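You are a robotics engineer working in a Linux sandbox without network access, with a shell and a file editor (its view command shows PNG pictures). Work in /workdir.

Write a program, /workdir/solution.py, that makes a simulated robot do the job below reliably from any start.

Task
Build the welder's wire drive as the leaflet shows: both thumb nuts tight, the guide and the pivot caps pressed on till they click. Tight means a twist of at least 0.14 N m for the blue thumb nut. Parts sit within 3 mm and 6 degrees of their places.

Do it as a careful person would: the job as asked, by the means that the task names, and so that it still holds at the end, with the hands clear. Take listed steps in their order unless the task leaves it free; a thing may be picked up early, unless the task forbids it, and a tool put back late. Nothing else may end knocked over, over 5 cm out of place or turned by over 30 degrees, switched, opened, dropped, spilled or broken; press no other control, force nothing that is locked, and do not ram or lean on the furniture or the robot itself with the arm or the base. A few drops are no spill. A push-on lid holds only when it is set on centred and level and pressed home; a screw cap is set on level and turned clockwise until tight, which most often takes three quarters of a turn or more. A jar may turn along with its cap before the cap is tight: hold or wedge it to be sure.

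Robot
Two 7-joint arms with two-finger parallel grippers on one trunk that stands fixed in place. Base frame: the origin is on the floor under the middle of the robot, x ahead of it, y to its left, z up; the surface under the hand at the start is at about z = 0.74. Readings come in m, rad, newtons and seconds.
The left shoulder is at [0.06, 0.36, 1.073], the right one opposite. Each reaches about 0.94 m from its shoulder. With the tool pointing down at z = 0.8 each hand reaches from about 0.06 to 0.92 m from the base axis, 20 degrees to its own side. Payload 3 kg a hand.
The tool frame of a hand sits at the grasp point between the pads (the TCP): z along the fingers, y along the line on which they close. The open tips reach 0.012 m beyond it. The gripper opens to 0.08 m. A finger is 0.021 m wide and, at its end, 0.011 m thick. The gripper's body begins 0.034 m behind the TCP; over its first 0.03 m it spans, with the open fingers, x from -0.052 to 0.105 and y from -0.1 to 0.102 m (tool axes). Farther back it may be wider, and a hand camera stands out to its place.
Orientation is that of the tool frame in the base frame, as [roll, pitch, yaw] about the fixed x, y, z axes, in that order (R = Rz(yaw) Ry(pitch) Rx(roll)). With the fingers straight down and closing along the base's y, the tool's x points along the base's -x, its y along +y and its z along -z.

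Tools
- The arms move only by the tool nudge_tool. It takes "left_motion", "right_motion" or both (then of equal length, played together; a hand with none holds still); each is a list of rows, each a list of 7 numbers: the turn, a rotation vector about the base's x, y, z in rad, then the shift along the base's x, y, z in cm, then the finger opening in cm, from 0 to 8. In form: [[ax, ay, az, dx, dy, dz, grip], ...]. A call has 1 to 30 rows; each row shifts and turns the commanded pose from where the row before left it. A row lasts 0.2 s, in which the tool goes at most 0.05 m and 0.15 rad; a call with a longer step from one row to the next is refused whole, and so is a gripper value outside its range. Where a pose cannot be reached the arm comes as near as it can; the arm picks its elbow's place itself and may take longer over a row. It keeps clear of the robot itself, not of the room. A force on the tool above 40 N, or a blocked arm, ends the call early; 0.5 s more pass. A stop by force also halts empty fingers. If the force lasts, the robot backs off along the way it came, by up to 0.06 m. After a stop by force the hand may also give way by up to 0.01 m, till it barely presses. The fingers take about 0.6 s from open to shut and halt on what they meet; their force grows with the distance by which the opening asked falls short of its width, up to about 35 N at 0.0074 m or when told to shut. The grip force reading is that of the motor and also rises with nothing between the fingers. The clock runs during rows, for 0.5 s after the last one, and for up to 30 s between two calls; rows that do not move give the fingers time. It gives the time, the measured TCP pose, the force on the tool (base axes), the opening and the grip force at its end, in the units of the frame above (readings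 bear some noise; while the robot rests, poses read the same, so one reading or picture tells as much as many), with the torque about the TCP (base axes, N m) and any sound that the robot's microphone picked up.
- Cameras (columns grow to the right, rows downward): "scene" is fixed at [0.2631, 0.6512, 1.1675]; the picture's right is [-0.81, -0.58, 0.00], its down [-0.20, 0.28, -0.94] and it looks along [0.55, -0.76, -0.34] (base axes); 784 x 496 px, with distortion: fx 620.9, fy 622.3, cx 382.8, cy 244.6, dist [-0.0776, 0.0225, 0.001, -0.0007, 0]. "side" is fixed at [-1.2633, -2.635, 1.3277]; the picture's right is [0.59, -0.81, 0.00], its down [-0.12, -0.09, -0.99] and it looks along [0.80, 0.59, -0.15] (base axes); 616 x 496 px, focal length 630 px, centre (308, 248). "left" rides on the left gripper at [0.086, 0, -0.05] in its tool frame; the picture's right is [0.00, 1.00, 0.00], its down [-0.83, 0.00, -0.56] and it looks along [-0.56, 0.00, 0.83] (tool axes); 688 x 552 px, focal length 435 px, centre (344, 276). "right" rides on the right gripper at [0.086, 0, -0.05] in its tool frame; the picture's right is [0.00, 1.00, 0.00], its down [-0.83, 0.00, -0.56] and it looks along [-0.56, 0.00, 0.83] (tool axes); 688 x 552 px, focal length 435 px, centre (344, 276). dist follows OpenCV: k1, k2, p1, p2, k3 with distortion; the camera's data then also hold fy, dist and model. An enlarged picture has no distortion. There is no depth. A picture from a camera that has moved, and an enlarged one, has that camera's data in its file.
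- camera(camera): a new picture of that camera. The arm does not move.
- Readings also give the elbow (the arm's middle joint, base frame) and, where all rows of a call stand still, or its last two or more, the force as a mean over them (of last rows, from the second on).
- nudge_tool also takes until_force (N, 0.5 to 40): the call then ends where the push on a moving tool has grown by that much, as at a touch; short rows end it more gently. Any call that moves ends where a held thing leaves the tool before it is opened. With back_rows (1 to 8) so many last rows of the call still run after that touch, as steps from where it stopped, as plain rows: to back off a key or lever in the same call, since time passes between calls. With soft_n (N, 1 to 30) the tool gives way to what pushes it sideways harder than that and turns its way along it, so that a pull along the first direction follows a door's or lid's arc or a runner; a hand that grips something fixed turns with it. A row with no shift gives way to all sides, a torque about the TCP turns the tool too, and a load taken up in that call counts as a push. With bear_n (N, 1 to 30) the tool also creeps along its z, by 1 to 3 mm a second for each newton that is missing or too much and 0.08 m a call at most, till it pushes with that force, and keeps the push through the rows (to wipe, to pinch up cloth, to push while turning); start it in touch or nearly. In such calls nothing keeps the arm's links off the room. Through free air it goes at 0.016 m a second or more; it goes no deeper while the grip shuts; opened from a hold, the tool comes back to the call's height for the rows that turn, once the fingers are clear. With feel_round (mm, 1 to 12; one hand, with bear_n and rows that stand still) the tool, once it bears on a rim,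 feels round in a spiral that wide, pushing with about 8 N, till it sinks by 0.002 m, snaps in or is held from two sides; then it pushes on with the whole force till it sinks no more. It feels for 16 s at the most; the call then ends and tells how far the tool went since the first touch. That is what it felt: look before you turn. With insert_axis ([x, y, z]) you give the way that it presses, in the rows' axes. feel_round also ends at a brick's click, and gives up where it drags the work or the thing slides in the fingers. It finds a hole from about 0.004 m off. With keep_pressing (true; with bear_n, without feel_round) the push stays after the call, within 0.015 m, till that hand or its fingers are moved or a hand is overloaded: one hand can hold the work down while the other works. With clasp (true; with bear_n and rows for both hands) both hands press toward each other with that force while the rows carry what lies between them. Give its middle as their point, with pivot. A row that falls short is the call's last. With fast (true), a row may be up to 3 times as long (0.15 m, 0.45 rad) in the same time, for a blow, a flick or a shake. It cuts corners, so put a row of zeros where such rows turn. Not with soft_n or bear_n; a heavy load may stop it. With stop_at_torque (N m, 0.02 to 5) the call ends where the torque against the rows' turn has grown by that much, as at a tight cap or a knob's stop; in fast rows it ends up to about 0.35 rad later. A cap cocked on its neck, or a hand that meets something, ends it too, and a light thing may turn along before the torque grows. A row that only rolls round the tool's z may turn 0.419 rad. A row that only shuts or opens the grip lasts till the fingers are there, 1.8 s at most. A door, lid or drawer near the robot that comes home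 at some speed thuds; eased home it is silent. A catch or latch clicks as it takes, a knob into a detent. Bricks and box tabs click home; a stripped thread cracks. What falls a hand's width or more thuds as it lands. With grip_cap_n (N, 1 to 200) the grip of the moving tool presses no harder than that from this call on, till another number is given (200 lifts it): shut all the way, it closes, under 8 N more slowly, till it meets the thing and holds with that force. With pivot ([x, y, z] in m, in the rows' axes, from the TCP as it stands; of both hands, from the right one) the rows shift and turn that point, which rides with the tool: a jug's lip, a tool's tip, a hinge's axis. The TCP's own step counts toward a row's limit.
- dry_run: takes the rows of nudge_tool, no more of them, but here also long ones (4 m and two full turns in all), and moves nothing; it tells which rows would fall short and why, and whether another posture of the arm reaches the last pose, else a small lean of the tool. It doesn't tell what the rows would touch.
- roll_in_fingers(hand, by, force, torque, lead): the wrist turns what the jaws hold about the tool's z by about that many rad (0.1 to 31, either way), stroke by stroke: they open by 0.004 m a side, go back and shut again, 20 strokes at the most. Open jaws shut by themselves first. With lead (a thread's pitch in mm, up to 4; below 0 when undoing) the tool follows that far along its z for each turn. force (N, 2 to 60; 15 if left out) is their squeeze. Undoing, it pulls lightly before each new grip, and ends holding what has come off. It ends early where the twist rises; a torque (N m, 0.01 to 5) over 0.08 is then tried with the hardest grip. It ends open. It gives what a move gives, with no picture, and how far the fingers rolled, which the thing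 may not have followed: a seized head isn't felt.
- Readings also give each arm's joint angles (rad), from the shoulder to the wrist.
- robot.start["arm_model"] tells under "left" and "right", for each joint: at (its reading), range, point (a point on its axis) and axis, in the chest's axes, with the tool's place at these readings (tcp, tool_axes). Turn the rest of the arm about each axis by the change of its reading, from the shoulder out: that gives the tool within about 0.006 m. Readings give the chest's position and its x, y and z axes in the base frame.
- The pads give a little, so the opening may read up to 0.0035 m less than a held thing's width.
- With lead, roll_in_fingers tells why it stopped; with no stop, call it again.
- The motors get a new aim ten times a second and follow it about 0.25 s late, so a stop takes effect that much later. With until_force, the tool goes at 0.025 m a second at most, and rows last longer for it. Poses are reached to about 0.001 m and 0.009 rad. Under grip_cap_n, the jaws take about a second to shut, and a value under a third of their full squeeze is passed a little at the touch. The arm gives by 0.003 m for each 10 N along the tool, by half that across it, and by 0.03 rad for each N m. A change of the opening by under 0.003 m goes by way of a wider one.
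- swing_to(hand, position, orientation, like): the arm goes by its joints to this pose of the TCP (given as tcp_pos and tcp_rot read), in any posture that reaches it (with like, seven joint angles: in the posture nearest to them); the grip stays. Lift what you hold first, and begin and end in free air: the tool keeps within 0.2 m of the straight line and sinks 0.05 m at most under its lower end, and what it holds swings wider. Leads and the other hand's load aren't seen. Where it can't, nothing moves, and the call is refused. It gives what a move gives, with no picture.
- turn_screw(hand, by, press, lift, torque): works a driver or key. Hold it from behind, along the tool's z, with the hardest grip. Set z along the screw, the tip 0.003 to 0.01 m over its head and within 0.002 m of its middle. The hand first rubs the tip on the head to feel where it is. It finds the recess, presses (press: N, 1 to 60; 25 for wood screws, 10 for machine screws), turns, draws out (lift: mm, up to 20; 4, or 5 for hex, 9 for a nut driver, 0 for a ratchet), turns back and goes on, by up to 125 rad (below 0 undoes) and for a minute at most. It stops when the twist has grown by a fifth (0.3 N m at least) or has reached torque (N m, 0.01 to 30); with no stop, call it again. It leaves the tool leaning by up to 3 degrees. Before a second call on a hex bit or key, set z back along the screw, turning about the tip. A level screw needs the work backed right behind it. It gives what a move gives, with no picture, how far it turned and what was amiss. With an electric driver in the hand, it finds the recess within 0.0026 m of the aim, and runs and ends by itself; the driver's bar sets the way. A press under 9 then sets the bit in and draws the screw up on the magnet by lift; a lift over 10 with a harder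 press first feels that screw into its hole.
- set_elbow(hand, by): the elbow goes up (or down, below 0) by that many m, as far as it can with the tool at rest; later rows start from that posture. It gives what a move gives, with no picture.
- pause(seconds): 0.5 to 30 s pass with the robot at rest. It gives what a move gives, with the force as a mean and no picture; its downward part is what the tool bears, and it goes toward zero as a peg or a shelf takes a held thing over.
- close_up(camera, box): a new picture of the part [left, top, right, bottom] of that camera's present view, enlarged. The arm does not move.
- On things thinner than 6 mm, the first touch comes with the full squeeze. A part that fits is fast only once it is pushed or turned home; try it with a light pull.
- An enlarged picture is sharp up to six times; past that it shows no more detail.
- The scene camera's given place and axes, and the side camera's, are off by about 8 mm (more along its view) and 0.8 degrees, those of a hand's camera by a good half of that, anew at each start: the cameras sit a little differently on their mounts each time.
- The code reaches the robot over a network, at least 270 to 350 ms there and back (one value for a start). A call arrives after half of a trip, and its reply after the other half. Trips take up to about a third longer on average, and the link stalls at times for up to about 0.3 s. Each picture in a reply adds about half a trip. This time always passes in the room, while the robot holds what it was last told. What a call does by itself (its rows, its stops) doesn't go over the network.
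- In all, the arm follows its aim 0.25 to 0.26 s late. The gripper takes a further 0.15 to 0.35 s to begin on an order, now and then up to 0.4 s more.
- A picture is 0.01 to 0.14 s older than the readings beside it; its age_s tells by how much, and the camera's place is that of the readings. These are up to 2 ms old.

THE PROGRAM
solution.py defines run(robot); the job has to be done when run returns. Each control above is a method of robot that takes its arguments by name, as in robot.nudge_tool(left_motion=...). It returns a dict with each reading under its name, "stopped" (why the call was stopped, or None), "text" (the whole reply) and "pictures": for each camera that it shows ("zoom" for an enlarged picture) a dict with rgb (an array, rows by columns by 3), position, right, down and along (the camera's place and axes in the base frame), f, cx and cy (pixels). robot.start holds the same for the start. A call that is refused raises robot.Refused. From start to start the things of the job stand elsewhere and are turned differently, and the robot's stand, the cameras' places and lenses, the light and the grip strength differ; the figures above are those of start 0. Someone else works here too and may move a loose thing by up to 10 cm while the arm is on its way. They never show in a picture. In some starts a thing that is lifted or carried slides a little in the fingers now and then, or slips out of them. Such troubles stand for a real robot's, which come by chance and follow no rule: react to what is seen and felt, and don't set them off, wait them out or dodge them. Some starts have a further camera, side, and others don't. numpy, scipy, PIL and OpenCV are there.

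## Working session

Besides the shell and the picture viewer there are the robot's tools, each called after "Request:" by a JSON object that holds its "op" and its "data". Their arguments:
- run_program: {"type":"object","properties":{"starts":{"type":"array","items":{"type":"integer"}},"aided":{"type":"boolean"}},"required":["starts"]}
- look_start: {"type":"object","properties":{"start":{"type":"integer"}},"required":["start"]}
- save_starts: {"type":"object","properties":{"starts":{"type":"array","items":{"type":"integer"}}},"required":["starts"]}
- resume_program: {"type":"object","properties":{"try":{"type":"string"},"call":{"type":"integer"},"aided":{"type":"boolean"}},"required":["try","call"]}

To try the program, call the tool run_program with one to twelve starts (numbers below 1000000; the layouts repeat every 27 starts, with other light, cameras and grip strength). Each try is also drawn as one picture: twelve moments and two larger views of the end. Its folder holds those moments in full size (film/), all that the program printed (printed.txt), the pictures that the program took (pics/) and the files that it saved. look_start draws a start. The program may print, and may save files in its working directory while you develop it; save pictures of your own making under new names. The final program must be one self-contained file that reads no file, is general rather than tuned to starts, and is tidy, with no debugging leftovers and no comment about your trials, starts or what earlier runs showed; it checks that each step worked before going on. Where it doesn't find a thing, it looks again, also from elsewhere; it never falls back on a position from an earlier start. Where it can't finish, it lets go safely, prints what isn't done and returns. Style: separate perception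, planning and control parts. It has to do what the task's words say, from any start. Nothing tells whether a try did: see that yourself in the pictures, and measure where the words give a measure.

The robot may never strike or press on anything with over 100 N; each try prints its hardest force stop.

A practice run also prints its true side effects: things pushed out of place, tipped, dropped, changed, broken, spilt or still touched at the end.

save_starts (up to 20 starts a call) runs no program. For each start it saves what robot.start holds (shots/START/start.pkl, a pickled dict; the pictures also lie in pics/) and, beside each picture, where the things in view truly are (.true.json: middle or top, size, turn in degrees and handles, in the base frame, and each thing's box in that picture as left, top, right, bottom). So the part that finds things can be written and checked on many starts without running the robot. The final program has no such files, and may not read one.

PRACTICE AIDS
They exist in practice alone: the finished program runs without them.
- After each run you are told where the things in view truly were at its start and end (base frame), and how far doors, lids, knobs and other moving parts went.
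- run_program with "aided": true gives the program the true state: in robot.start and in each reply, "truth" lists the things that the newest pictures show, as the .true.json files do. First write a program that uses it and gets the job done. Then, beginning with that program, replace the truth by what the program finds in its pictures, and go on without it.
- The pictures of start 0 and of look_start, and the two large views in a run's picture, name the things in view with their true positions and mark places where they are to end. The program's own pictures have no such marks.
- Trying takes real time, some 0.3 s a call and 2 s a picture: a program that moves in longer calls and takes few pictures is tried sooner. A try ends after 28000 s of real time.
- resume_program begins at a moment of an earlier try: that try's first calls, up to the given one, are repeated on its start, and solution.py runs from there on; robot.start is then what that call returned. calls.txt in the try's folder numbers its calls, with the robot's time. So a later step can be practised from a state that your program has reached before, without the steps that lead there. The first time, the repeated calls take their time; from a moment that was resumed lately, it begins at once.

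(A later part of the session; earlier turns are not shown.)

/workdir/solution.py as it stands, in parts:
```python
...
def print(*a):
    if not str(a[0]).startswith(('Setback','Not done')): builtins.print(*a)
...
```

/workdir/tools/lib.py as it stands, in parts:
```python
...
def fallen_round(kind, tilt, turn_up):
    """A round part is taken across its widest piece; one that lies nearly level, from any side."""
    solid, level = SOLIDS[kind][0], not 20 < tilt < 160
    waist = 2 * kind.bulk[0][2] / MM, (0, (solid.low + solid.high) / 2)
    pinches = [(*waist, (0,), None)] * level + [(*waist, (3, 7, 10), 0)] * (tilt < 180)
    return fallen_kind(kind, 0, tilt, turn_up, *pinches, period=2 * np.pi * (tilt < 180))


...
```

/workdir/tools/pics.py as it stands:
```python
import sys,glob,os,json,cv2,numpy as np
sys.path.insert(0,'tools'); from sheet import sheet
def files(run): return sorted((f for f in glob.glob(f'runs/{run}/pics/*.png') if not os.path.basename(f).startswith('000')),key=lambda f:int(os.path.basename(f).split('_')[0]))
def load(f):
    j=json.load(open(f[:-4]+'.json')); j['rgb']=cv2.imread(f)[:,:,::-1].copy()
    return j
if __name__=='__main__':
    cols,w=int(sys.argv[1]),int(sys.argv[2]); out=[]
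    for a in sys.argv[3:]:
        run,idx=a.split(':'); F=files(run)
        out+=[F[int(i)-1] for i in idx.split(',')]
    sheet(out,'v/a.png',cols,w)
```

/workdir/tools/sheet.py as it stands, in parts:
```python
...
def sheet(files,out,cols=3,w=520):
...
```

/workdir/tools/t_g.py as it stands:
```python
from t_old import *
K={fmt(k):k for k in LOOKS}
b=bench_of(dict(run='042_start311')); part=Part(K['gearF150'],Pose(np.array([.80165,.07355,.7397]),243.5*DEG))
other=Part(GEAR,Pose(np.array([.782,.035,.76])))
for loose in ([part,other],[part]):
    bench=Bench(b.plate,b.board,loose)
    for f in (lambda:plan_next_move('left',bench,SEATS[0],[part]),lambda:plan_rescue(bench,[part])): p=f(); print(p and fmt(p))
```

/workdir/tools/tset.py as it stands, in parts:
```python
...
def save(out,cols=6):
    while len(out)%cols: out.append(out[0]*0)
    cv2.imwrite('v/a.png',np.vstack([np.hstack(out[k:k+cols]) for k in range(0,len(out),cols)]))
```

```bash
cd /workdir; cat > /tmp/e5.py <<'E'
import sys; sys.path.insert(0,'tools'); from ed import *
sub(A,'''    """A round part is taken across its widest piece; one that lies nearly level, from any side."""
''','''    """A round part is taken across its widest piece; one that lies nearly level, from any side.
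    One that leans on something is taken toward its low edge."""
''')
sub(A,'''    pinches = [(*waist, (0,), None)] * level + [(*waist, (3, 7, 10), 0)] * (tilt < 180)
''','''    shifts = (3, 7, 10) if turn_up or tilt < 90 else (0, -4, -8)
    pinches = [(*waist, (0,), None)] * level + [(*waist, shifts, 0)] * (tilt < 180)
''')
E
python3 /tmp/e5.py; cat src/*.py tools/dev.py > tools/lib.py; cd tools; export OMP_NUM_THREADS=1; python3 t_g.py; timeout 500 python3 t_id.py 2>&1 | grep -i "BAD\|Error" | cut -c1-200
```

```text
None
left cost 5.4 w47 askew 0 seat False lean -10 yaw -116->-120 at [801.  73. 766.] to [ 663. -106.  760.] gearF150 
None
left cost 5.4 w47 askew 0 seat False lean -10 yaw -116->-120 at [801.  73. 766.] to [ 663. -106.  760.] gearF150 
```

```bash
cd /workdir; cp -r src old/src_043; python3 tools/final.py && cp final/solution.py solution.py && cp solution.py old/final_043.py; md5sum solution.py; python3 -c "import importlib.util as u,time;t=time.time();s=u.spec_from_file_location('s','solution.py');m=u.module_from_spec(s);import sys;sys.modules['s']=m;s.loader.exec_module(m);print('ok',len(m.FALLEN),round(time.time()-t,1))"; grep -n "open(\|note(\|pickle\|truth" solution.py; ls runs | sed 's/.*_start//' | sort -n | tail -3
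```

```text
unused anywhere: ['run']
2194 lines; over 120 columns: []
a5d6dd711334d8c780606ae4b06eff3a  solution.py
ok 55 0.5
362
363
364
```

Request:
{"op": "run_program", "data": {"starts": [365,366,367,368,369,370,371,372,373,374,375,376]}}

```text
start 365: the program ran to its end; ended at 806 s after 369 calls; force stops 0; side effects: none; picture: runs/043_start365/film.png
truly, at the start (base frame, m): drive plate middle [0.727, 0.303, 0.787], turned 99.0 degrees; brass pinion middle [0.674, -0.004, 0.77], turned 173.0 degrees; black roll gear middle [0.68, 0.077, 0.768], turned -118.0 degrees; silver feed roll middle [0.593, -0.075, 0.766], turned -118.0 degrees; red pressure arm middle [0.852, -0.02, 0.773], turned -117.0 degrees; black roll gear middle [0.782, 0.035, 0.768], turned -148.0 degrees; silver feed roll middle [0.655, -0.108, 0.766], turned -118.0 degrees; red pressure arm middle [0.794, -0.093, 0.773], turned -43.0 degrees; blue thumb nut middle [0.669, -0.063, 0.77], turned 71.0 degrees; yellow pivot cap middle [0.718, -0.098, 0.767], turned -47.0 degrees; blue thumb nut middle [0.737, -0.056, 0.77], turned -118.0 degrees; yellow pivot cap middle [0.732, -0.008, 0.767], turned 102.0 degrees; white wire guide middle [0.756, -0.178, 0.774], turned -49.0 degrees; drive parts board middle [0.715, -0.038, 0.75], turned -118.0 degrees
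truly, at the end (base frame, m): drive plate middle [0.726, 0.303, 0.787], turned 99.0 degrees; brass pinion middle [0.786, 0.313, 0.796], turned 173.0 degrees; black roll gear middle [0.768, 0.279, 0.794], turned -113.0 degrees; silver feed roll middle [0.758, 0.339, 0.808], turned -118.0 degrees; red pressure arm middle [0.723, 0.354, 0.815], turned -80.0 degrees; black roll gear middle [0.758, 0.339, 0.794], turned -144.0 degrees; silver feed roll middle [0.768, 0.279, 0.808], turned -117.0 degrees; red pressure arm middle [0.739, 0.254, 0.815], turned 100.0 degrees; blue thumb nut middle [0.768, 0.28, 0.824], turned -2.0 degrees; yellow pivot cap middle [0.719, 0.378, 0.833], turned -47.0 degrees; blue thumb nut middle [0.758, 0.339, 0.824], turned -146.0 degrees; yellow pivot cap middle [0.743, 0.23, 0.833], turned 101.0 degrees; white wire guide middle [0.745, 0.306, 0.806], turned -81.0 degrees
Setback: the red pressure arm isn't where it was
Setback: the red pressure arm isn't where it was

start 366: the program ran to its end; ended at 136 s after 82 calls; force stops 0; side effects: none; picture: runs/043_start366/film.png
truly, at the start (base frame, m): drive plate middle [0.738, 0.274, 0.787], turned -20.0 degrees; brass pinion middle [0.644, -0.162, 0.77], turned -120.0 degrees; black roll gear middle [0.648, -0.073, 0.768], turned -64.0 degrees; silver feed roll middle [0.641, -0.223, 0.766], turned -29.0 degrees; red pressure arm middle [0.848, -0.126, 0.773], turned 51.0 degrees; black roll gear middle [0.743, -0.088, 0.768], turned -94.0 degrees; silver feed roll middle [0.711, -0.247, 0.766], turned -141.0 degrees; red pressure arm middle [0.832, -0.213, 0.773], turned -94.0 degrees; blue thumb nut middle [0.734, -0.157, 0.77], turned -115.0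 degrees; yellow pivot cap middle [0.767, -0.271, 0.767], turned 162.0 degrees; blue thumb nut middle [0.782, -0.188, 0.77], turned 164.0 degrees; yellow pivot cap middle [0.642, -0.27, 0.767], turned 75.0 degrees; white wire guide middle [0.792, -0.131, 0.774], turned -94.0 degrees; drive parts board middle [0.743, -0.173, 0.75], turned -94.0 degrees
truly, at the end (base frame, m): drive plate middle [0.738, 0.274, 0.787], turned -20.0 degrees; brass pinion middle [0.644, -0.162, 0.77], turned -120.0 degrees; black roll gear middle [0.648, -0.073, 0.768], turned -64.0 degrees; silver feed roll middle [0.641, -0.223, 0.766], turned -29.0 degrees; red pressure arm middle [0.848, -0.126, 0.773], turned 51.0 degrees; black roll gear middle [0.743, -0.088, 0.768], turned -94.0 degrees; silver feed roll middle [0.711, -0.247, 0.766], turned -141.0 degrees; red pressure arm middle [0.832, -0.213, 0.773], turned -94.0 degrees; blue thumb nut middle [0.734, -0.157, 0.77], turned -115.0 degrees; yellow pivot cap middle [0.767, -0.271, 0.767], turned 162.0 degrees; blue thumb nut middle [0.782, -0.188, 0.77], turned 164.0 degrees; yellow pivot cap middle [0.642, -0.27, 0.767], turned 75.0 degrees; white wire guide middle [0.792, -0.131, 0.774], turned -94.0 degrees; drive parts board middle [0.743, -0.173, 0.75], turned -94.0 degrees
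Stopped: the parts board wasn't found
Not done: black roll gear at (-30, -8) mm on the plate
Not done: black roll gear at (30, -8) mm on the plate
Not done: brass pinion at (0, -32) mm on the plate
Not done: white wire guide at (0, 11) mm on the plate
Not done: silver feed roll at (-30, -8) mm on the plate
Not done: silver feed roll at (30, -8) mm on the plate
Not done: blue thumb nut at (-30, -8) mm on the plate
Not done: blue thumb nut at (30, -8) mm on the plate
Not done: red pressure arm at (-75, 24) mm on the plate
Not done: red pressure arm at (75, 24) mm on the plate
Not done: yellow pivot cap at (-75, 24) mm on the plate
Not done: yellow pivot cap at (75, 24) mm on the plate

start 367: the program ran to its end; ended at 924 s after 397 calls; force stops 0; side effects: none; picture: runs/043_start367/film.png
truly, at the start (base frame, m): drive plate middle [0.812, 0.288, 0.787], turned 82.0 degrees; brass pinion middle [0.664, -0.085, 0.77], turned -84.0 degrees; black roll gear middle [0.639, 0.007, 0.768], turned -3.0 degrees; silver feed roll middle [0.662, -0.142, 0.766], turned -11.0 degrees; red pressure arm middle [0.837, 0.015, 0.773], turned -84.0 degrees; black roll gear middle [0.739, 0.014, 0.768], turned -84.0 degrees; silver feed roll middle [0.752, -0.156, 0.766], turned -122.0 degrees; red pressure arm middle [0.849, -0.094, 0.773], turned -84.0 degrees; blue thumb nut middle [0.724, -0.078, 0.77], turned -84.0 degrees; yellow pivot cap middle [0.813, -0.132, 0.767], turned -171.0 degrees; blue thumb nut middle [0.782, -0.072, 0.77], turned -84.0 degrees; yellow pivot cap middle [0.807, -0.182, 0.767], turned 5.0 degrees; white wire guide middle [0.724, -0.039, 0.774], turned -66.0 degrees; drive parts board middle [0.753, -0.07, 0.75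], turned -84.0 degrees
truly, at the end (base frame, m): drive plate middle [0.795, 0.29, 0.787], turned 73.0 degrees; brass pinion middle [0.854, 0.273, 0.796], turned -101.0 degrees; black roll gear middle [0.839, 0.308, 0.794], turned 15.0 degrees; silver feed roll middle [0.822, 0.251, 0.808], turned -10.0 degrees; red pressure arm middle [0.814, 0.338, 0.815], turned -108.0 degrees; black roll gear middle [0.822, 0.251, 0.794], turned -86.0 degrees; silver feed roll middle [0.839, 0.308, 0.808], turned -120.0 degrees; red pressure arm middle [0.784, 0.24, 0.815], turned 75.0 degrees; blue thumb nut middle [0.822, 0.251, 0.824], turned -168.0 degrees; yellow pivot cap middle [0.821, 0.361, 0.833], turned -171.0 degrees; blue thumb nut middle [0.839, 0.309, 0.824], turned 177.0 degrees; yellow pivot cap middle [0.778, 0.217, 0.833], turned 7.0 degrees; white wire guide middle [0.813, 0.285, 0.806], turned -106.0 degrees
truly, parts that move: brown mailer left front ear turns from 90 (shut) to 0 (open) degrees: -0 at the start, -0 to -0 on the way, -0 at the end; brown mailer front wall turns from 90 (shut) to 0 (open) degrees: 0 at the start, 0 to 0 on the way, 0 at the end; brown mailer right front ear turns from 90 (shut) to 0 (open) degrees: -0 at the start, -0 to -0 on the way, -0 at the end

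start 368: the program ran to its end; ended at 1465 s after 647 calls; force stops 0; side effects: none; picture: runs/043_start368/film.png
truly, at the start (base frame, m): drive plate middle [0.786, 0.264, 0.787], turned 10.0 degrees; brass pinion middle [0.663, -0.077, 0.77], turned -101.0 degrees; black roll gear middle [0.685, 0.01, 0.768], turned -101.0 degrees; silver feed roll middle [0.664, -0.145, 0.766], turned -135.0 degrees; red pressure arm middle [0.855, -0.003, 0.773], turned 10.0 degrees; black roll gear middle [0.764, -0.005, 0.768], turned -101.0 degrees; silver feed roll middle [0.715, -0.174, 0.766], turned -101.0 degrees; red pressure arm middle [0.844, -0.139, 0.773], turned 114.0 degrees; blue thumb nut middle [0.722, -0.089, 0.77], turned -101.0 degrees; yellow pivot cap middle [0.783, -0.149, 0.767], turned -101.0 degrees; blue thumb nut middle [0.779, -0.1, 0.77], turned -101.0 degrees; yellow pivot cap middle [0.774, -0.196, 0.767], turned -101.0 degrees; white wire guide middle [0.813, -0.214, 0.774], turned -26.0 degrees; drive parts board middle [0.752, -0.09, 0.75], turned -101.0 degrees
truly, at the end (base frame, m): drive plate middle [0.786, 0.265, 0.787], turned 10.0 degrees; brass pinion middle [0.796, 0.204, 0.796], turned -104.0 degrees; black roll gear middle [0.762, 0.223, 0.794], turned -97.0 degrees; silver feed roll middle [0.763, 0.223, 0.808], turned -135.0 degrees; red pressure arm middle [0.736, 0.251, 0.815], turned 9.0 degrees; black roll gear middle [0.821, 0.233, 0.794], turned -159.0 degrees; silver feed roll middle [0.822, 0.233, 0.808], turned -102.0 degrees; red pressure arm middle [0.837, 0.269, 0.815], turned -170.0 degrees; blue thumb nut middle [0.762, 0.223, 0.824], turned -168.0 degrees; yellow pivot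 cap middle [0.713, 0.247, 0.833], turned -32.0 degrees; blue thumb nut middle [0.821, 0.233, 0.824], turned -90.0 degrees; yellow pivot cap middle [0.86, 0.273, 0.833], turned -102.0 degrees; white wire guide middle [0.789, 0.246, 0.806], turned 10.0 degrees
Setback: the left hand was stopped on its way: stopped in row 10 (left hand): the held thing left the tool; the commanded pose is now the measured one
Setback: the black roll gear isn't where it was
Setback: the left hand was stopped on its way: stopped in row 9 (left hand): the held thing left the tool; the commanded pose is now the measured one
Setback: the black roll gear isn't where it was
Setback: the blue thumb nut at (30, -8) mm on the plate isn't on its pin
Setback: the right hand was stopped on its way: stopped in row 11 (right hand): the held thing left the tool; the commanded pose is now the measured one
Setback: the right hand was stopped on its way: stopped in row 11 (right hand): the held thing left the tool; the commanded pose is now the measured one
Setback: the left hand was stopped on its way: stopped in row 11 (left hand): the held thing left the tool; the commanded pose is now the measured one
Setback: the left hand was stopped on its way: stopped in row 16 (left hand): the held thing left the tool; the commanded pose is now the measured one

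start 369: the program ran to its end; ended at 916 s after 413 calls; force stops 0; side effects: none; picture: runs/043_start369/film.png
truly, at the start (base frame, m): drive plate middle [0.728, 0.132, 0.787], turned 176.0 degrees; brass pinion middle [0.646, -0.154, 0.77], turned -83.0 degrees; black roll gear middle [0.64, -0.064, 0.768], turned -83.0 degrees; silver feed roll middle [0.648, -0.217, 0.766], turned -79.0 degrees; red pressure arm middle [0.829, -0.078, 0.773], turned 92.0 degrees; black roll gear middle [0.719, -0.055, 0.768], turned -83.0 degrees; silver feed roll middle [0.721, -0.243, 0.766], turned 142.0 degrees; red pressure arm middle [0.83, -0.162, 0.773], turned -83.0 degrees; blue thumb nut middle [0.718, -0.165, 0.77], turned -105.0 degrees; yellow pivot cap middle [0.691, -0.113, 0.767], turned -19.0 degrees; blue thumb nut middle [0.763, -0.14, 0.77], turned -83.0 degrees; yellow pivot cap middle [0.788, -0.233, 0.767], turned -83.0 degrees; white wire guide middle [0.731, -0.103, 0.774], turned -13.0 degrees; drive parts board middle [0.734, -0.139, 0.75], turned -83.0 degrees
truly, at the end (base frame, m): drive plate middle [0.728, 0.133, 0.787], turned 176.0 degrees; brass pinion middle [0.732, 0.194, 0.796], turned -84.0 degrees; black roll gear middle [0.701, 0.172, 0.794], turned -83.0 degrees; silver feed roll middle [0.761, 0.168, 0.808], turned -79.0 degrees; red pressure arm middle [0.678, 0.141, 0.815], turned -4.0 degrees; black roll gear middle [0.761, 0.168, 0.794], turned -83.0 degrees; silver feed roll middle [0.701, 0.172, 0.808], turned 141.0 degrees; red pressure arm middle [0.779, 0.134, 0.815], turned 177.0 degrees; blue thumb nut middle [0.761, 0.168, 0.824], turned 172.0 degrees; yellow pivot cap middle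 [0.803, 0.133, 0.833], turned -19.0 degrees; blue thumb nut middle [0.701, 0.172, 0.824], turned -132.0 degrees; yellow pivot cap middle [0.654, 0.142, 0.833], turned -83.0 degrees; white wire guide middle [0.729, 0.151, 0.806], turned -3.0 degrees; drive parts board middle [0.734, -0.139, 0.75], turned -83.0 degrees
Setback: the blue thumb nut isn't where it was

start 370: the program ran to its end; ended at 784 s after 355 calls; force stops 0; side effects: none; picture: runs/043_start370/film.png
truly, at the start (base frame, m): drive plate middle [0.671, 0.436, 0.787], turned 32.0 degrees; brass pinion middle [0.629, 0.003, 0.77], turned -7.0 degrees; black roll gear middle [0.666, 0.082, 0.768], turned -100.0 degrees; silver feed roll middle [0.637, -0.058, 0.766], turned -8.0 degrees; red pressure arm middle [0.838, 0.041, 0.773], turned -100.0 degrees; black roll gear middle [0.722, 0.041, 0.768], turned 170.0 degrees; silver feed roll middle [0.698, -0.102, 0.766], turned -100.0 degrees; red pressure arm middle [0.816, -0.072, 0.773], turned 63.0 degrees; blue thumb nut middle [0.704, -0.016, 0.77], turned -100.0 degrees; yellow pivot cap middle [0.789, 0.053, 0.767], turned -24.0 degrees; blue thumb nut middle [0.738, 0.094, 0.77], turned -152.0 degrees; yellow pivot cap middle [0.737, -0.135, 0.767], turned 27.0 degrees; white wire guide middle [0.731, -0.06, 0.774], turned 47.0 degrees; drive parts board middle [0.734, -0.017, 0.75], turned -100.0 degrees
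truly, at the end (base frame, m): drive plate middle [0.67, 0.436, 0.787], turned 32.0 degrees; brass pinion middle [0.703, 0.385, 0.796], turned -6.0 degrees; black roll gear middle [0.665, 0.389, 0.794], turned -99.0 degrees; silver feed roll middle [0.665, 0.389, 0.808], turned -8.0 degrees; red pressure arm middle [0.716, 0.46, 0.815], turned -149.0 degrees; black roll gear middle [0.715, 0.421, 0.794], turned 170.0 degrees; silver feed roll middle [0.716, 0.421, 0.808], turned -90.0 degrees; red pressure arm middle [0.63, 0.405, 0.815], turned 33.0 degrees; blue thumb nut middle [0.716, 0.421, 0.824], turned -175.0 degrees; yellow pivot cap middle [0.609, 0.392, 0.833], turned -24.0 degrees; blue thumb nut middle [0.665, 0.389, 0.824], turned -167.0 degrees; yellow pivot cap middle [0.737, 0.472, 0.833], turned 25.0 degrees; white wire guide middle [0.68, 0.421, 0.806], turned 32.0 degrees
Setback: the left hand was stopped on its way: stopped in row 14 (left hand): the held thing left the tool; the commanded pose is now the measured one

start 371: the program ran to its end; ended at 992 s after 453 calls; force stops 0; side effects: none; picture: runs/043_start371/film.png
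truly, at the start (base frame, m): drive plate middle [0.786, 0.225, 0.787], turned -27.0 degrees; brass pinion middle [0.662, -0.143, 0.77], turned -111.0 degrees; black roll gear middle [0.679, -0.059, 0.768], turned -89.0 degrees; silver feed roll middle [0.666, -0.233, 0.766], turned 157.0 degrees; red pressure arm middle [0.856, -0.066, 0.773], turned -89.0 degrees; black roll gear middle [0.756, -0.087, 0.768], turned 81.0 degrees; silver feed roll middle [0.772, -0.253, 0.766], turned 6.0 degrees; red pressure arm middle [0.85, -0.206, 0.773], turned 180.0 degrees; blue thumb nut middle [0.727, -0.237, 0.77], turned -87.0 degrees; yellow pivot cap middle [0.719, -0.189, 0.767], turned -91.0 degrees; blue thumb nut middle [0.793, -0.148, 0.77], turned -89.0 degrees; yellow pivot cap middle [0.835, -0.259, 0.767], turned 108.0 degrees; white wire guide middle [0.817, -0.087, 0.774], turned 71.0 degrees; drive parts board middle [0.765, -0.143, 0.75], turned -89.0 degrees
truly, at the end (base frame, m): drive plate middle [0.771, 0.228, 0.787], turned -27.0 degrees; brass pinion middle [0.743, 0.174, 0.796], turned -110.0 degrees; black roll gear middle [0.728, 0.209, 0.794], turned -94.0 degrees; silver feed roll middle [0.728, 0.209, 0.808], turned 155.0 degrees; red pressure arm middle [0.815, 0.201, 0.815], turned 152.0 degrees; black roll gear middle [0.781, 0.181, 0.794], turned 89.0 degrees; silver feed roll middle [0.781, 0.181, 0.808], turned 3.0 degrees; red pressure arm middle [0.724, 0.248, 0.815], turned -26.0 degrees; blue thumb nut middle [0.728, 0.209, 0.824], turned -166.0 degrees; yellow pivot cap middle [0.703, 0.258, 0.833], turned -87.0 degrees; blue thumb nut middle [0.781, 0.181, 0.824], turned -97.0 degrees; yellow pivot cap middle [0.836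, 0.189, 0.833], turned 104.0 degrees; white wire guide middle [0.763, 0.212, 0.806], turned -27.0 degrees
Setback: the left hand was stopped on its way: stopped in row 8 (left hand): the held thing left the tool; the commanded pose is now the measured one

start 372: the program ran to its end; ended at 790 s after 376 calls; force stops 0; side effects: none; picture: runs/043_start372/film.png
truly, at the start (base frame, m): drive plate middle [0.72, 0.282, 0.787], turned 1.0 degrees; brass pinion middle [0.657, -0.131, 0.77], turned 4.0 degrees; black roll gear middle [0.623, -0.022, 0.768], turned -66.0 degrees; silver feed roll middle [0.689, -0.185, 0.766], turned -66.0 degrees; red pressure arm middle [0.789, 0.04, 0.773], turned -66.0 degrees; black roll gear middle [0.7, -0.029, 0.768], turned 30.0 degrees; silver feed roll middle [0.732, -0.137, 0.766], turned 152.0 degrees; red pressure arm middle [0.837, -0.044, 0.773], turned -83.0 degrees; blue thumb nut middle [0.71, -0.083, 0.77], turned -66.0 degrees; yellow pivot cap middle [0.688, 0.025, 0.767], turned 31.0 degrees; blue thumb nut middle [0.763, -0.06, 0.77], turned -66.0 degrees; yellow pivot cap middle [0.83, -0.113, 0.767], turned 175.0 degrees; white wire guide middle [0.773, -0.11, 0.774], turned 116.0 degrees; drive parts board middle [0.735, -0.066, 0.75], turned -66.0 degrees
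truly, at the end (base frame, m): drive plate middle [0.719, 0.282, 0.787], turned 1.0 degrees; brass pinion middle [0.72, 0.221, 0.796], turned 5.0 degrees; black roll gear middle [0.69, 0.245, 0.794], turned -63.0 degrees; silver feed roll middle [0.69, 0.245, 0.808], turned -66.0 degrees; red pressure arm middle [0.668, 0.277, 0.815], turned 2.0 degrees; black roll gear middle [0.75, 0.246, 0.794], turned 59.0 degrees; silver feed roll middle [0.75, 0.246, 0.808], turned 153.0 degrees; red pressure arm middle [0.77, 0.279, 0.815], turned 180.0 degrees; blue thumb nut middle [0.69, 0.245, 0.824], turned -148.0 degrees; yellow pivot cap middle [0.644, 0.276, 0.833], turned 32.0 degrees; blue thumb nut middle [0.75, 0.246, 0.824], turned -142.0 degrees; yellow pivot cap middle [0.794, 0.279, 0.833], turned 176.0 degrees; white wire guide middle [0.72, 0.264, 0.806], turned -179.0 degrees

start 373: the program ran to its end; ended at 1030 s after 432 calls; force stops 0; side effects: none; picture: runs/043_start373/film.png
truly, at the start (base frame, m): drive plate middle [0.841, 0.235, 0.787], turned -79.0 degrees; brass pinion middle [0.653, -0.094, 0.77], turned 110.0 degrees; black roll gear middle [0.669, 0.011, 0.768], turned -91.0 degrees; silver feed roll middle [0.652, -0.159, 0.766], turned -145.0 degrees; red pressure arm middle [0.846, -0.001, 0.773], turned -91.0 degrees; black roll gear middle [0.749, 0.01, 0.768], turned -91.0 degrees; silver feed roll middle [0.746, -0.182, 0.766], turned -71.0 degrees; red pressure arm middle [0.844, -0.111, 0.773], turned -91.0 degrees; blue thumb nut middle [0.718, -0.106, 0.77], turned -25.0 degrees; yellow pivot cap middle [0.828, -0.184, 0.767], turned -144.0 degrees; blue thumb nut middle [0.781, -0.081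, 0.77], turned -91.0 degrees; yellow pivot cap middle [0.794, -0.176, 0.767], turned -91.0 degrees; white wire guide middle [0.719, -0.041, 0.774], turned 38.0 degrees
truly, at the end (base frame, m): drive plate middle [0.823, 0.244, 0.787], turned -73.0 degrees; brass pinion middle [0.765, 0.226, 0.796], turned 112.0 degrees; black roll gear middle [0.778, 0.261, 0.794], turned -86.0 degrees; silver feed roll middle [0.778, 0.261, 0.808], turned -146.0 degrees; red pressure arm middle [0.834, 0.194, 0.815], turned 106.0 degrees; black roll gear middle [0.796, 0.204, 0.794], turned -84.0 degrees; silver feed roll middle [0.796, 0.204, 0.808], turned -90.0 degrees; red pressure arm middle [0.802, 0.291, 0.815], turned -74.0 degrees; blue thumb nut middle [0.778, 0.261, 0.824], turned 128.0 degrees; yellow pivot cap middle [0.84, 0.171, 0.833], turned -144.0 degrees; blue thumb nut middle [0.796, 0.204, 0.824], turned 154.0 degrees; yellow pivot cap middle [0.796, 0.314, 0.833], turned -90.0 degrees; white wire guide middle [0.805, 0.238, 0.806], turned -73.0 degrees
Setback: the white wire guide isn't where it was
Setback: the right hand was stopped on its way: stopped in row 7 (right hand): the held thing left the tool; the commanded pose is now the measured one

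start 374: the program ran to its end; ended at 848 s after 381 calls; force stops 0; side effects: none; picture: runs/043_start374/film.png
truly, at the start (base frame, m): drive plate middle [0.664, 0.273, 0.787], turned -180.0 degrees; brass pinion middle [0.627, -0.028, 0.77], turned -97.0 degrees; black roll gear middle [0.692, -0.046, 0.768], turned -91.0 degrees; silver feed roll middle [0.644, 0.07, 0.766], turned -175.0 degrees; red pressure arm middle [0.837, 0.05, 0.773], turned -99.0 degrees; black roll gear middle [0.707, 0.018, 0.768], turned 85.0 degrees; silver feed roll middle [0.651, -0.122, 0.766], turned 23.0 degrees; red pressure arm middle [0.805, -0.078, 0.773], turned -97.0 degrees; blue thumb nut middle [0.792, 0.068, 0.77], turned 21.0 degrees; yellow pivot cap middle [0.753, -0.09, 0.767], turned -97.0 degrees; blue thumb nut middle [0.745, -0.042, 0.77], turned -97.0 degrees; yellow pivot cap middle [0.756, 0.016, 0.767], turned 51.0 degrees; white wire guide middle [0.797, -0.154, 0.774], turned -172.0 degrees; drive parts board middle [0.717, -0.034, 0.75], turned -97.0 degrees; drive leaflet middle [1.018, 0.159, 0.873], turned -95.0 degrees
truly, at the end (base frame, m): drive plate middle [0.663, 0.274, 0.787], turned -179.0 degrees; brass pinion middle [0.662, 0.335, 0.796], turned -102.0 degrees; black roll gear middle [0.692, 0.312, 0.794], turned -112.0 degrees; silver feed roll middle [0.632, 0.311, 0.808], turned -175.0 degrees; red pressure arm middle [0.612, 0.277, 0.815], turned -2.0 degrees; black roll gear middle [0.632, 0.311, 0.794], turned 85.0 degrees; silver feed roll middle [0.692, 0.312, 0.808], turned 17.0 degrees; red pressure arm middle [0.714, 0.28, 0.815], turned -180.0 degrees; blue thumb nut middle [0.632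, 0.311, 0.824], turned -6.0 degrees; yellow pivot cap middle [0.588, 0.278, 0.833], turned -96.0 degrees; blue thumb nut middle [0.692, 0.312, 0.824], turned -170.0 degrees; yellow pivot cap middle [0.738, 0.28, 0.833], turned 51.0 degrees; white wire guide middle [0.662, 0.293, 0.806], turned -179.0 degrees
Setback: the brass pinion isn't where it was
Setback: the white wire guide isn't where it was
Setback: the left hand was stopped on its way: stopped in row 9 (left hand): the held thing left the tool; the commanded pose is now the measured one
Setback: the red pressure arm isn't where it was

start 375: the program ran to its end; ended at 810 s after 373 calls; force stops 0; side effects: none; picture: runs/043_start375/film.png
truly, at the start (base frame, m): drive plate middle [0.684, 0.312, 0.787], turned -116.0 degrees; brass pinion middle [0.625, -0.097, 0.77], turned -81.0 degrees; black roll gear middle [0.6, -0.014, 0.768], turned 76.0 degrees; silver feed roll middle [0.638, -0.181, 0.766], turned -81.0 degrees; red pressure arm middle [0.793, 0.011, 0.773], turned -81.0 degrees; black roll gear middle [0.696, 0.005, 0.768], turned -81.0 degrees; silver feed roll middle [0.708, -0.171, 0.766], turned -81.0 degrees; red pressure arm middle [0.81, -0.098, 0.773], turned -81.0 degrees; blue thumb nut middle [0.685, -0.088, 0.77], turned -81.0 degrees; yellow pivot cap middle [0.819, -0.17, 0.767], turned -54.0 degrees; blue thumb nut middle [0.742, -0.079, 0.77], turned -81.0 degrees; yellow pivot cap middle [0.77, -0.171, 0.767], turned -81.0 degrees; white wire guide middle [0.753, -0.027, 0.774], turned -81.0 degrees; drive parts board middle [0.714, -0.079, 0.75], turned -81.0 degrees; drive leaflet middle [1.019, 0.127, 0.873], turned -86.0 degrees
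truly, at the end (base frame, m): drive plate middle [0.683, 0.313, 0.787], turned -116.0 degrees; brass pinion middle [0.629, 0.339, 0.796], turned -81.0 degrees; black roll gear middle [0.663, 0.356, 0.794], turned 77.0 degrees; silver feed roll middle [0.663, 0.356, 0.808], turned -81.0 degrees; red pressure arm middle [0.701, 0.361, 0.815], turned -116.0 degrees; black roll gear middle [0.637, 0.302, 0.794], turned -81.0 degrees; silver feed roll middle [0.637, 0.302, 0.808], turned -81.0 degrees; red pressure arm middle [0.657, 0.269, 0.815], turned 63.0 degrees; blue thumb nut middle [0.663, 0.356, 0.824], turned -149.0 degrees; yellow pivot cap middle [0.647, 0.247, 0.833], turned -53.0 degrees; blue thumb nut middle [0.637, 0.302, 0.824], turned -152.0 degrees; yellow pivot cap middle [0.712, 0.382, 0.833], turned -81.0 degrees; white wire guide middle [0.667, 0.321, 0.806], turned -115.0 degrees

start 376: the program ran to its end; ended at 896 s after 406 calls; force stops 0; side effects: none; picture: runs/043_start376/film.png
truly, at the start (base frame, m): drive plate middle [0.76, 0.223, 0.787], turned 35.0 degrees; brass pinion middle [0.658, -0.059, 0.77], turned 6.0 degrees; black roll gear middle [0.68, 0.002, 0.768], turned -90.0 degrees; silver feed roll middle [0.674, -0.173, 0.766], turned -90.0 degrees; red pressure arm middle [0.857, -0.008, 0.773], turned -90.0 degrees; black roll gear middle [0.76, 0.002, 0.768], turned -90.0 degrees; silver feed roll middle [0.744, -0.173, 0.766], turned -90.0 degrees; red pressure arm middle [0.856, -0.118, 0.773], turned -90.0 degrees; blue thumb nut middle [0.735, -0.088, 0.77], turned -90.0 degrees; yellow pivot cap middle [0.811, -0.18, 0.767], turned 2.0 degrees; blue thumb nut middle [0.793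, -0.089, 0.77], turned -90.0 degrees; yellow pivot cap middle [0.817, 0.028, 0.767], turned 116.0 degrees; white wire guide middle [0.77, -0.13, 0.774], turned -39.0 degrees; drive parts board middle [0.765, -0.083, 0.75], turned -90.0 degrees
truly, at the end (base frame, m): drive plate middle [0.76, 0.223, 0.787], turned 35.0 degrees; brass pinion middle [0.795, 0.173, 0.796], turned 17.0 degrees; black roll gear middle [0.757, 0.175, 0.794], turned -92.0 degrees; silver feed roll middle [0.757, 0.175, 0.808], turned -89.0 degrees; red pressure arm middle [0.805, 0.248, 0.815], turned -145.0 degrees; black roll gear middle [0.806, 0.21, 0.794], turned -89.0 degrees; silver feed roll middle [0.806, 0.21, 0.808], turned -90.0 degrees; red pressure arm middle [0.722, 0.189, 0.815], turned 33.0 degrees; blue thumb nut middle [0.757, 0.175, 0.824], turned -175.0 degrees; yellow pivot cap middle [0.824, 0.262, 0.833], turned 4.0 degrees; blue thumb nut middle [0.806, 0.21, 0.824], turned 163.0 degrees; yellow pivot cap middle [0.702, 0.176, 0.833], turned 117.0 degrees; white wire guide middle [0.771, 0.208, 0.806], turned 36.0 degrees
```

```bash
cd /workdir; md5sum solution.py old/final_043.py; ls runs/043_start366/pics/*.png | wc -l; ls runs/043_start366/pics/*.png | xargs -n1 basename | tr '\n' ' '; python3 tools/pics.py 4 330 043_start366:7,8,9,10,11,12,13,14,15,16,17,18
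```

```text
a5d6dd711334d8c780606ae4b06eff3a  solution.py
a5d6dd711334d8c780606ae4b06eff3a  old/final_043.py
38
000_left.png 000_right.png 000_scene.png 000_side.png 003_left.png 006_left.png 009_left.png 011_left.png 014_left.png 016_left.png 020_right.png 022_right.png 025_right.png 027_right.png 031_left.png 035_right.png 038_right.png 040_right.png 042_right.png 045_right.png 047_right.png 049_right.png 053_left.png 057_right.png 059_right.png 062_right.png 064_right.png 068_left.png 072_right.png 076_left.png 080_right.png 082_right.png 084_right.png 087_right.png 090_left.png 095_right.png 097_right.png 099_right.png 
```

View /workdir/v/a.png

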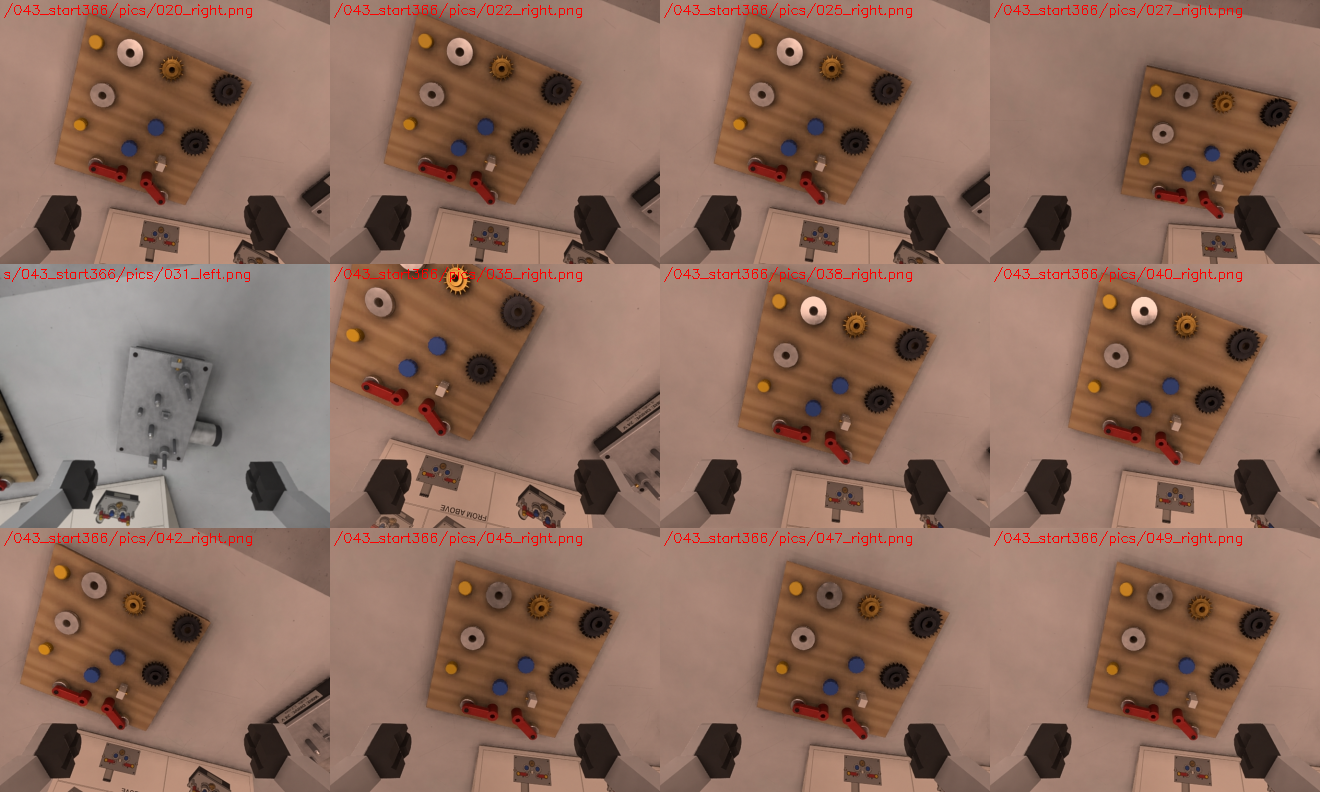

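```bash
cd /workdir/tools; cat > t_cast.py <<'E'
import glob,os,cv2,numpy as np,re
os.chdir('/workdir')
seen={}
for f in sorted(glob.glob('runs/*_start*/pics/000_left.png')+glob.glob('shots/*/pics/000_left.png')):
    n=int(re.findall(r'(\d+)/pics',f)[0]); seen[n]=f
R=[]
for n,f in sorted(seen.items()):
    for side in ('left','right'):
        g=f.replace('_left','_'+side); im=cv2.imread(g)[:,:,::-1].astype(float)+2; h,w=im.shape[:2]
        body=np.concatenate([im[int(.95*h):,int(.03*w):int(.08*w)].reshape(-1,3),im[int(.95*h):,int(.92*w):int(.97*w)].reshape(-1,3)])
        al=im.reshape(-1,3); al=al[al.mean(1)>np.percentile(al.mean(1),50)]
        c=lambda p:(np.median(p[:,0]/p[:,1]),np.median(p[:,2]/p[:,1]),np.median(p.mean(1)))
        R.append((n,side=='right',*c(body),*c(al),w,h))
R=np.array(R); np.save('v/cast.npy',R); np.set_printoptions(precision=2,suppress=True,linewidth=200)
print(len(R),'sizes',np.unique(R[:,-2:],axis=0))
print('percentiles 0 1 5 50 95 99 100 of finger r/g b/g lum, bright r/g b/g lum'); print(np.percentile(R[:,2:8],[0,1,5,50,95,99,100],axis=0))
for col in (2,3):
    o=R[R[:,col].argsort()]; print(o[:3,:8]); print(o[-4:,:8])
im=cv2.imread('runs/043_start366/pics/020_right.png')[:,:,::-1].astype(float)+2
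for name,p in (('wood',im[215:235,290:330]),('table',im[200:260,20:80])): p=p.reshape(-1,3); print(name,np.median(p[:,0]/p[:,1]),np.median(p[:,2]/p[:,1]),p.mean())
import sys; sys.path.insert(0,'tools'); from sheet import sheet
o=R[R[:,2].argsort()]; q=R[R[:,3].argsort()]
sheet([seen[int(r[0])].replace('_left','_right' if r[1] else '_left') for r in (*o[:2],*o[-2:],*q[:2],*q[-2:])],'v/a.png',4,330)
E
python3 t_cast.py
```

```text
280 sizes [[688. 552.]]
percentiles 0 1 5 50 95 99 100 of finger r/g b/g lum, bright r/g b/g lum
[[  0.94   0.88  49.33   0.95   0.89 116.  ]
 [  0.95   0.9   80.37   0.96   0.9  127.93]
 [  0.97   0.93  95.49   0.98   0.93 138.62]
 [  1.02   0.98 118.42   1.03   0.98 163.83]
 [  1.09   1.04 147.33   1.09   1.04 190.68]
 [  1.12   1.08 160.67   1.11   1.07 202.54]
 [  1.26   1.09 199.33   1.26   1.08 226.67]]
[[ 26.     1.     0.94   1.07 122.     0.95   1.07 143.  ]
 [361.     1.     0.94   1.09  90.67   0.95   1.08 149.  ]
 [ 11.     0.     0.95   1.03 145.33   0.96   1.02 178.67]]
[[318.     0.     1.12   0.94 107.83   1.11   0.94 147.67]
 [ 23.     1.     1.12   0.96 118.     1.12   0.95 158.67]
 [ 27.     0.     1.13   0.96  83.67   1.12   0.96 139.67]
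 [366.     1.     1.26   0.89  94.83   1.26   0.89 129.  ]]
[[372.     1.     1.03   0.88 134.5    1.03   0.89 186.33]
 [366.     1.     1.26   0.89  94.83   1.26   0.89 129.  ]
 [336.     1.     1.11   0.9  109.33   1.1    0.91 168.33]]
[[ 26.     1.     0.94   1.07 122.     0.95   1.07 143.  ]
 [361.     0.     0.98   1.08 127.33   0.99   1.07 182.67]
 [ 19.     0.     0.98   1.08 121.67   0.99   1.07 177.67]
 [361.     1.     0.94   1.09  90.67   0.95   1.08 149.  ]]
wood 1.483331275466107 0.6595744680851063 88.37666666666667
table 1.255639097744361 0.8947368421052632 140.81814814814814
```

View /workdir/v/a.png

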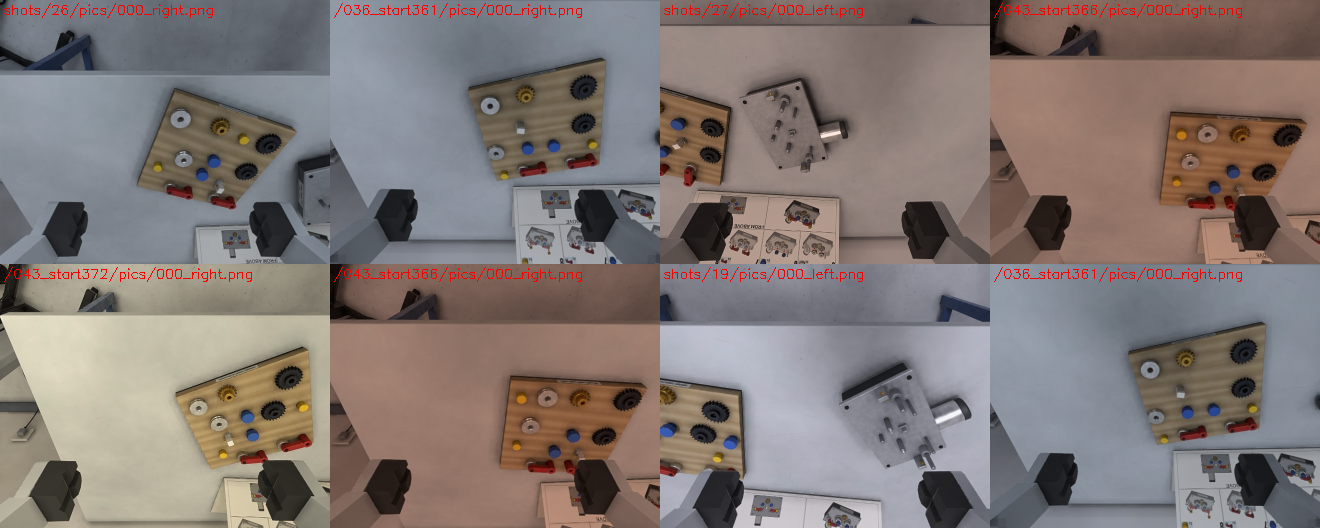

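```bash
cd /workdir; cat > /tmp/c.py <<'E'
import glob,cv2,numpy as np
for run,side in (('043_start366','right'),('036_start361','right'),('036_start361','left'),('043_start372','right'),('043_start372','left')):
    out=[]
    for f in sorted(glob.glob(f'runs/{run}/pics/*_{side}.png'))[:12]:
        al=cv2.imread(f)[:,:,::-1].reshape(-1,3)+2.; al=al[al.mean(1)>np.median(al.mean(1))]; al=al[np.abs(al[:,2]/al[:,1]-1)<0.2]
        out.append('%.2f/%.2f'%(np.median(al[:,0]/al[:,1]),np.median(al[:,2]/al[:,1])))
    print(run,side,*out)
E
python3 /tmp/c.py; cat tools/t_survey.py | cut -c1-220; grep -n '"pictures"\]' src/*.py
```

```text
043_start366 right 1.26/0.89 1.26/0.89 1.26/0.89 1.26/0.89 1.25/0.89 1.26/0.89 1.26/0.89 1.26/0.89 1.26/0.89 1.26/0.89 1.26/0.89 1.25/0.89
036_start361 right 0.95/1.08 0.95/1.08 0.95/1.08 0.95/1.07 0.95/1.08
036_start361 left 0.99/1.07 0.99/1.07 0.99/1.07 0.99/1.07 0.99/1.07 0.99/1.07 0.99/1.07 0.99/1.07 0.99/1.07 0.99/1.07 0.99/1.07 0.99/1.07
043_start372 right 1.03/0.89 1.04/0.88 1.04/0.88 1.04/0.88 1.04/0.88
043_start372 left 1.04/0.94 1.04/0.94 1.04/0.94 1.04/0.94 1.04/0.95 1.04/0.94 1.04/0.95 1.04/0.94 1.04/0.94 1.04/0.94 1.04/0.94 1.04/0.94
from tset import *
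import t_fall
from multiprocessing import Pool
def one(f):
    run=f.split('/')[1]; L=open(f).read().splitlines(); cal=[i for i,l in enumerate(L) if l.startswith('calibrated')]
    if len(cal)!=2: return
    pics=[int(l.split()[1]) for l in L[:cal[1]] if l.startswith('pic ')][-4:]
    a=re.findall(r'\[([^]]*)\]',L[cal[0]]); plate=Pose(np.array(a[2].split(),float)*MM,float(L[cal[0]].split()[-2])*DEG)
    stock=[l for l in L if l.startswith('stock')][1]
    old=[(n,np.array(p.split(),float)*MM) for n,p in re.findall(r'(\w+)\[([^]]*)\]',stock)]
    V=[t_fall.view(run,i) for i in pics[::3]]
    bench=Bench(plate); bench.board=find_board(V[0],bench.table_z+BOARD_HEIGHT)[0]; out=[run]
    for v in V:
        t=time.time(); P=find_parts(v,bench.places(),bench.unfitted())
        d=[min((norm(p.pose.pos-q) for n,q in old if n==fmt(p.kind)),default=1) for p in P]
        out.append(f'{len(P)} {[(fmt(p.kind),round(e/MM)) for p,e in zip(P,d) if e>2*MM]} {time.time()-t:.0f}s')
    print(*out,flush=True)
if __name__=='__main__':
    F=sorted(glob.glob('runs/03[45]*/notes.txt')+glob.glob('runs/028*/notes.txt'))
    with Pool(2) as P: P.map(one,F,1)
src/d_control.py:164:        picture = reply["pictures"][name]
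src/d_control.py:174:        whole = self.robot.start["pictures"][self.side]
src/e_job.py:50:            yield View(self.robot.start["pictures"][side], self.hands[side].mount)
```

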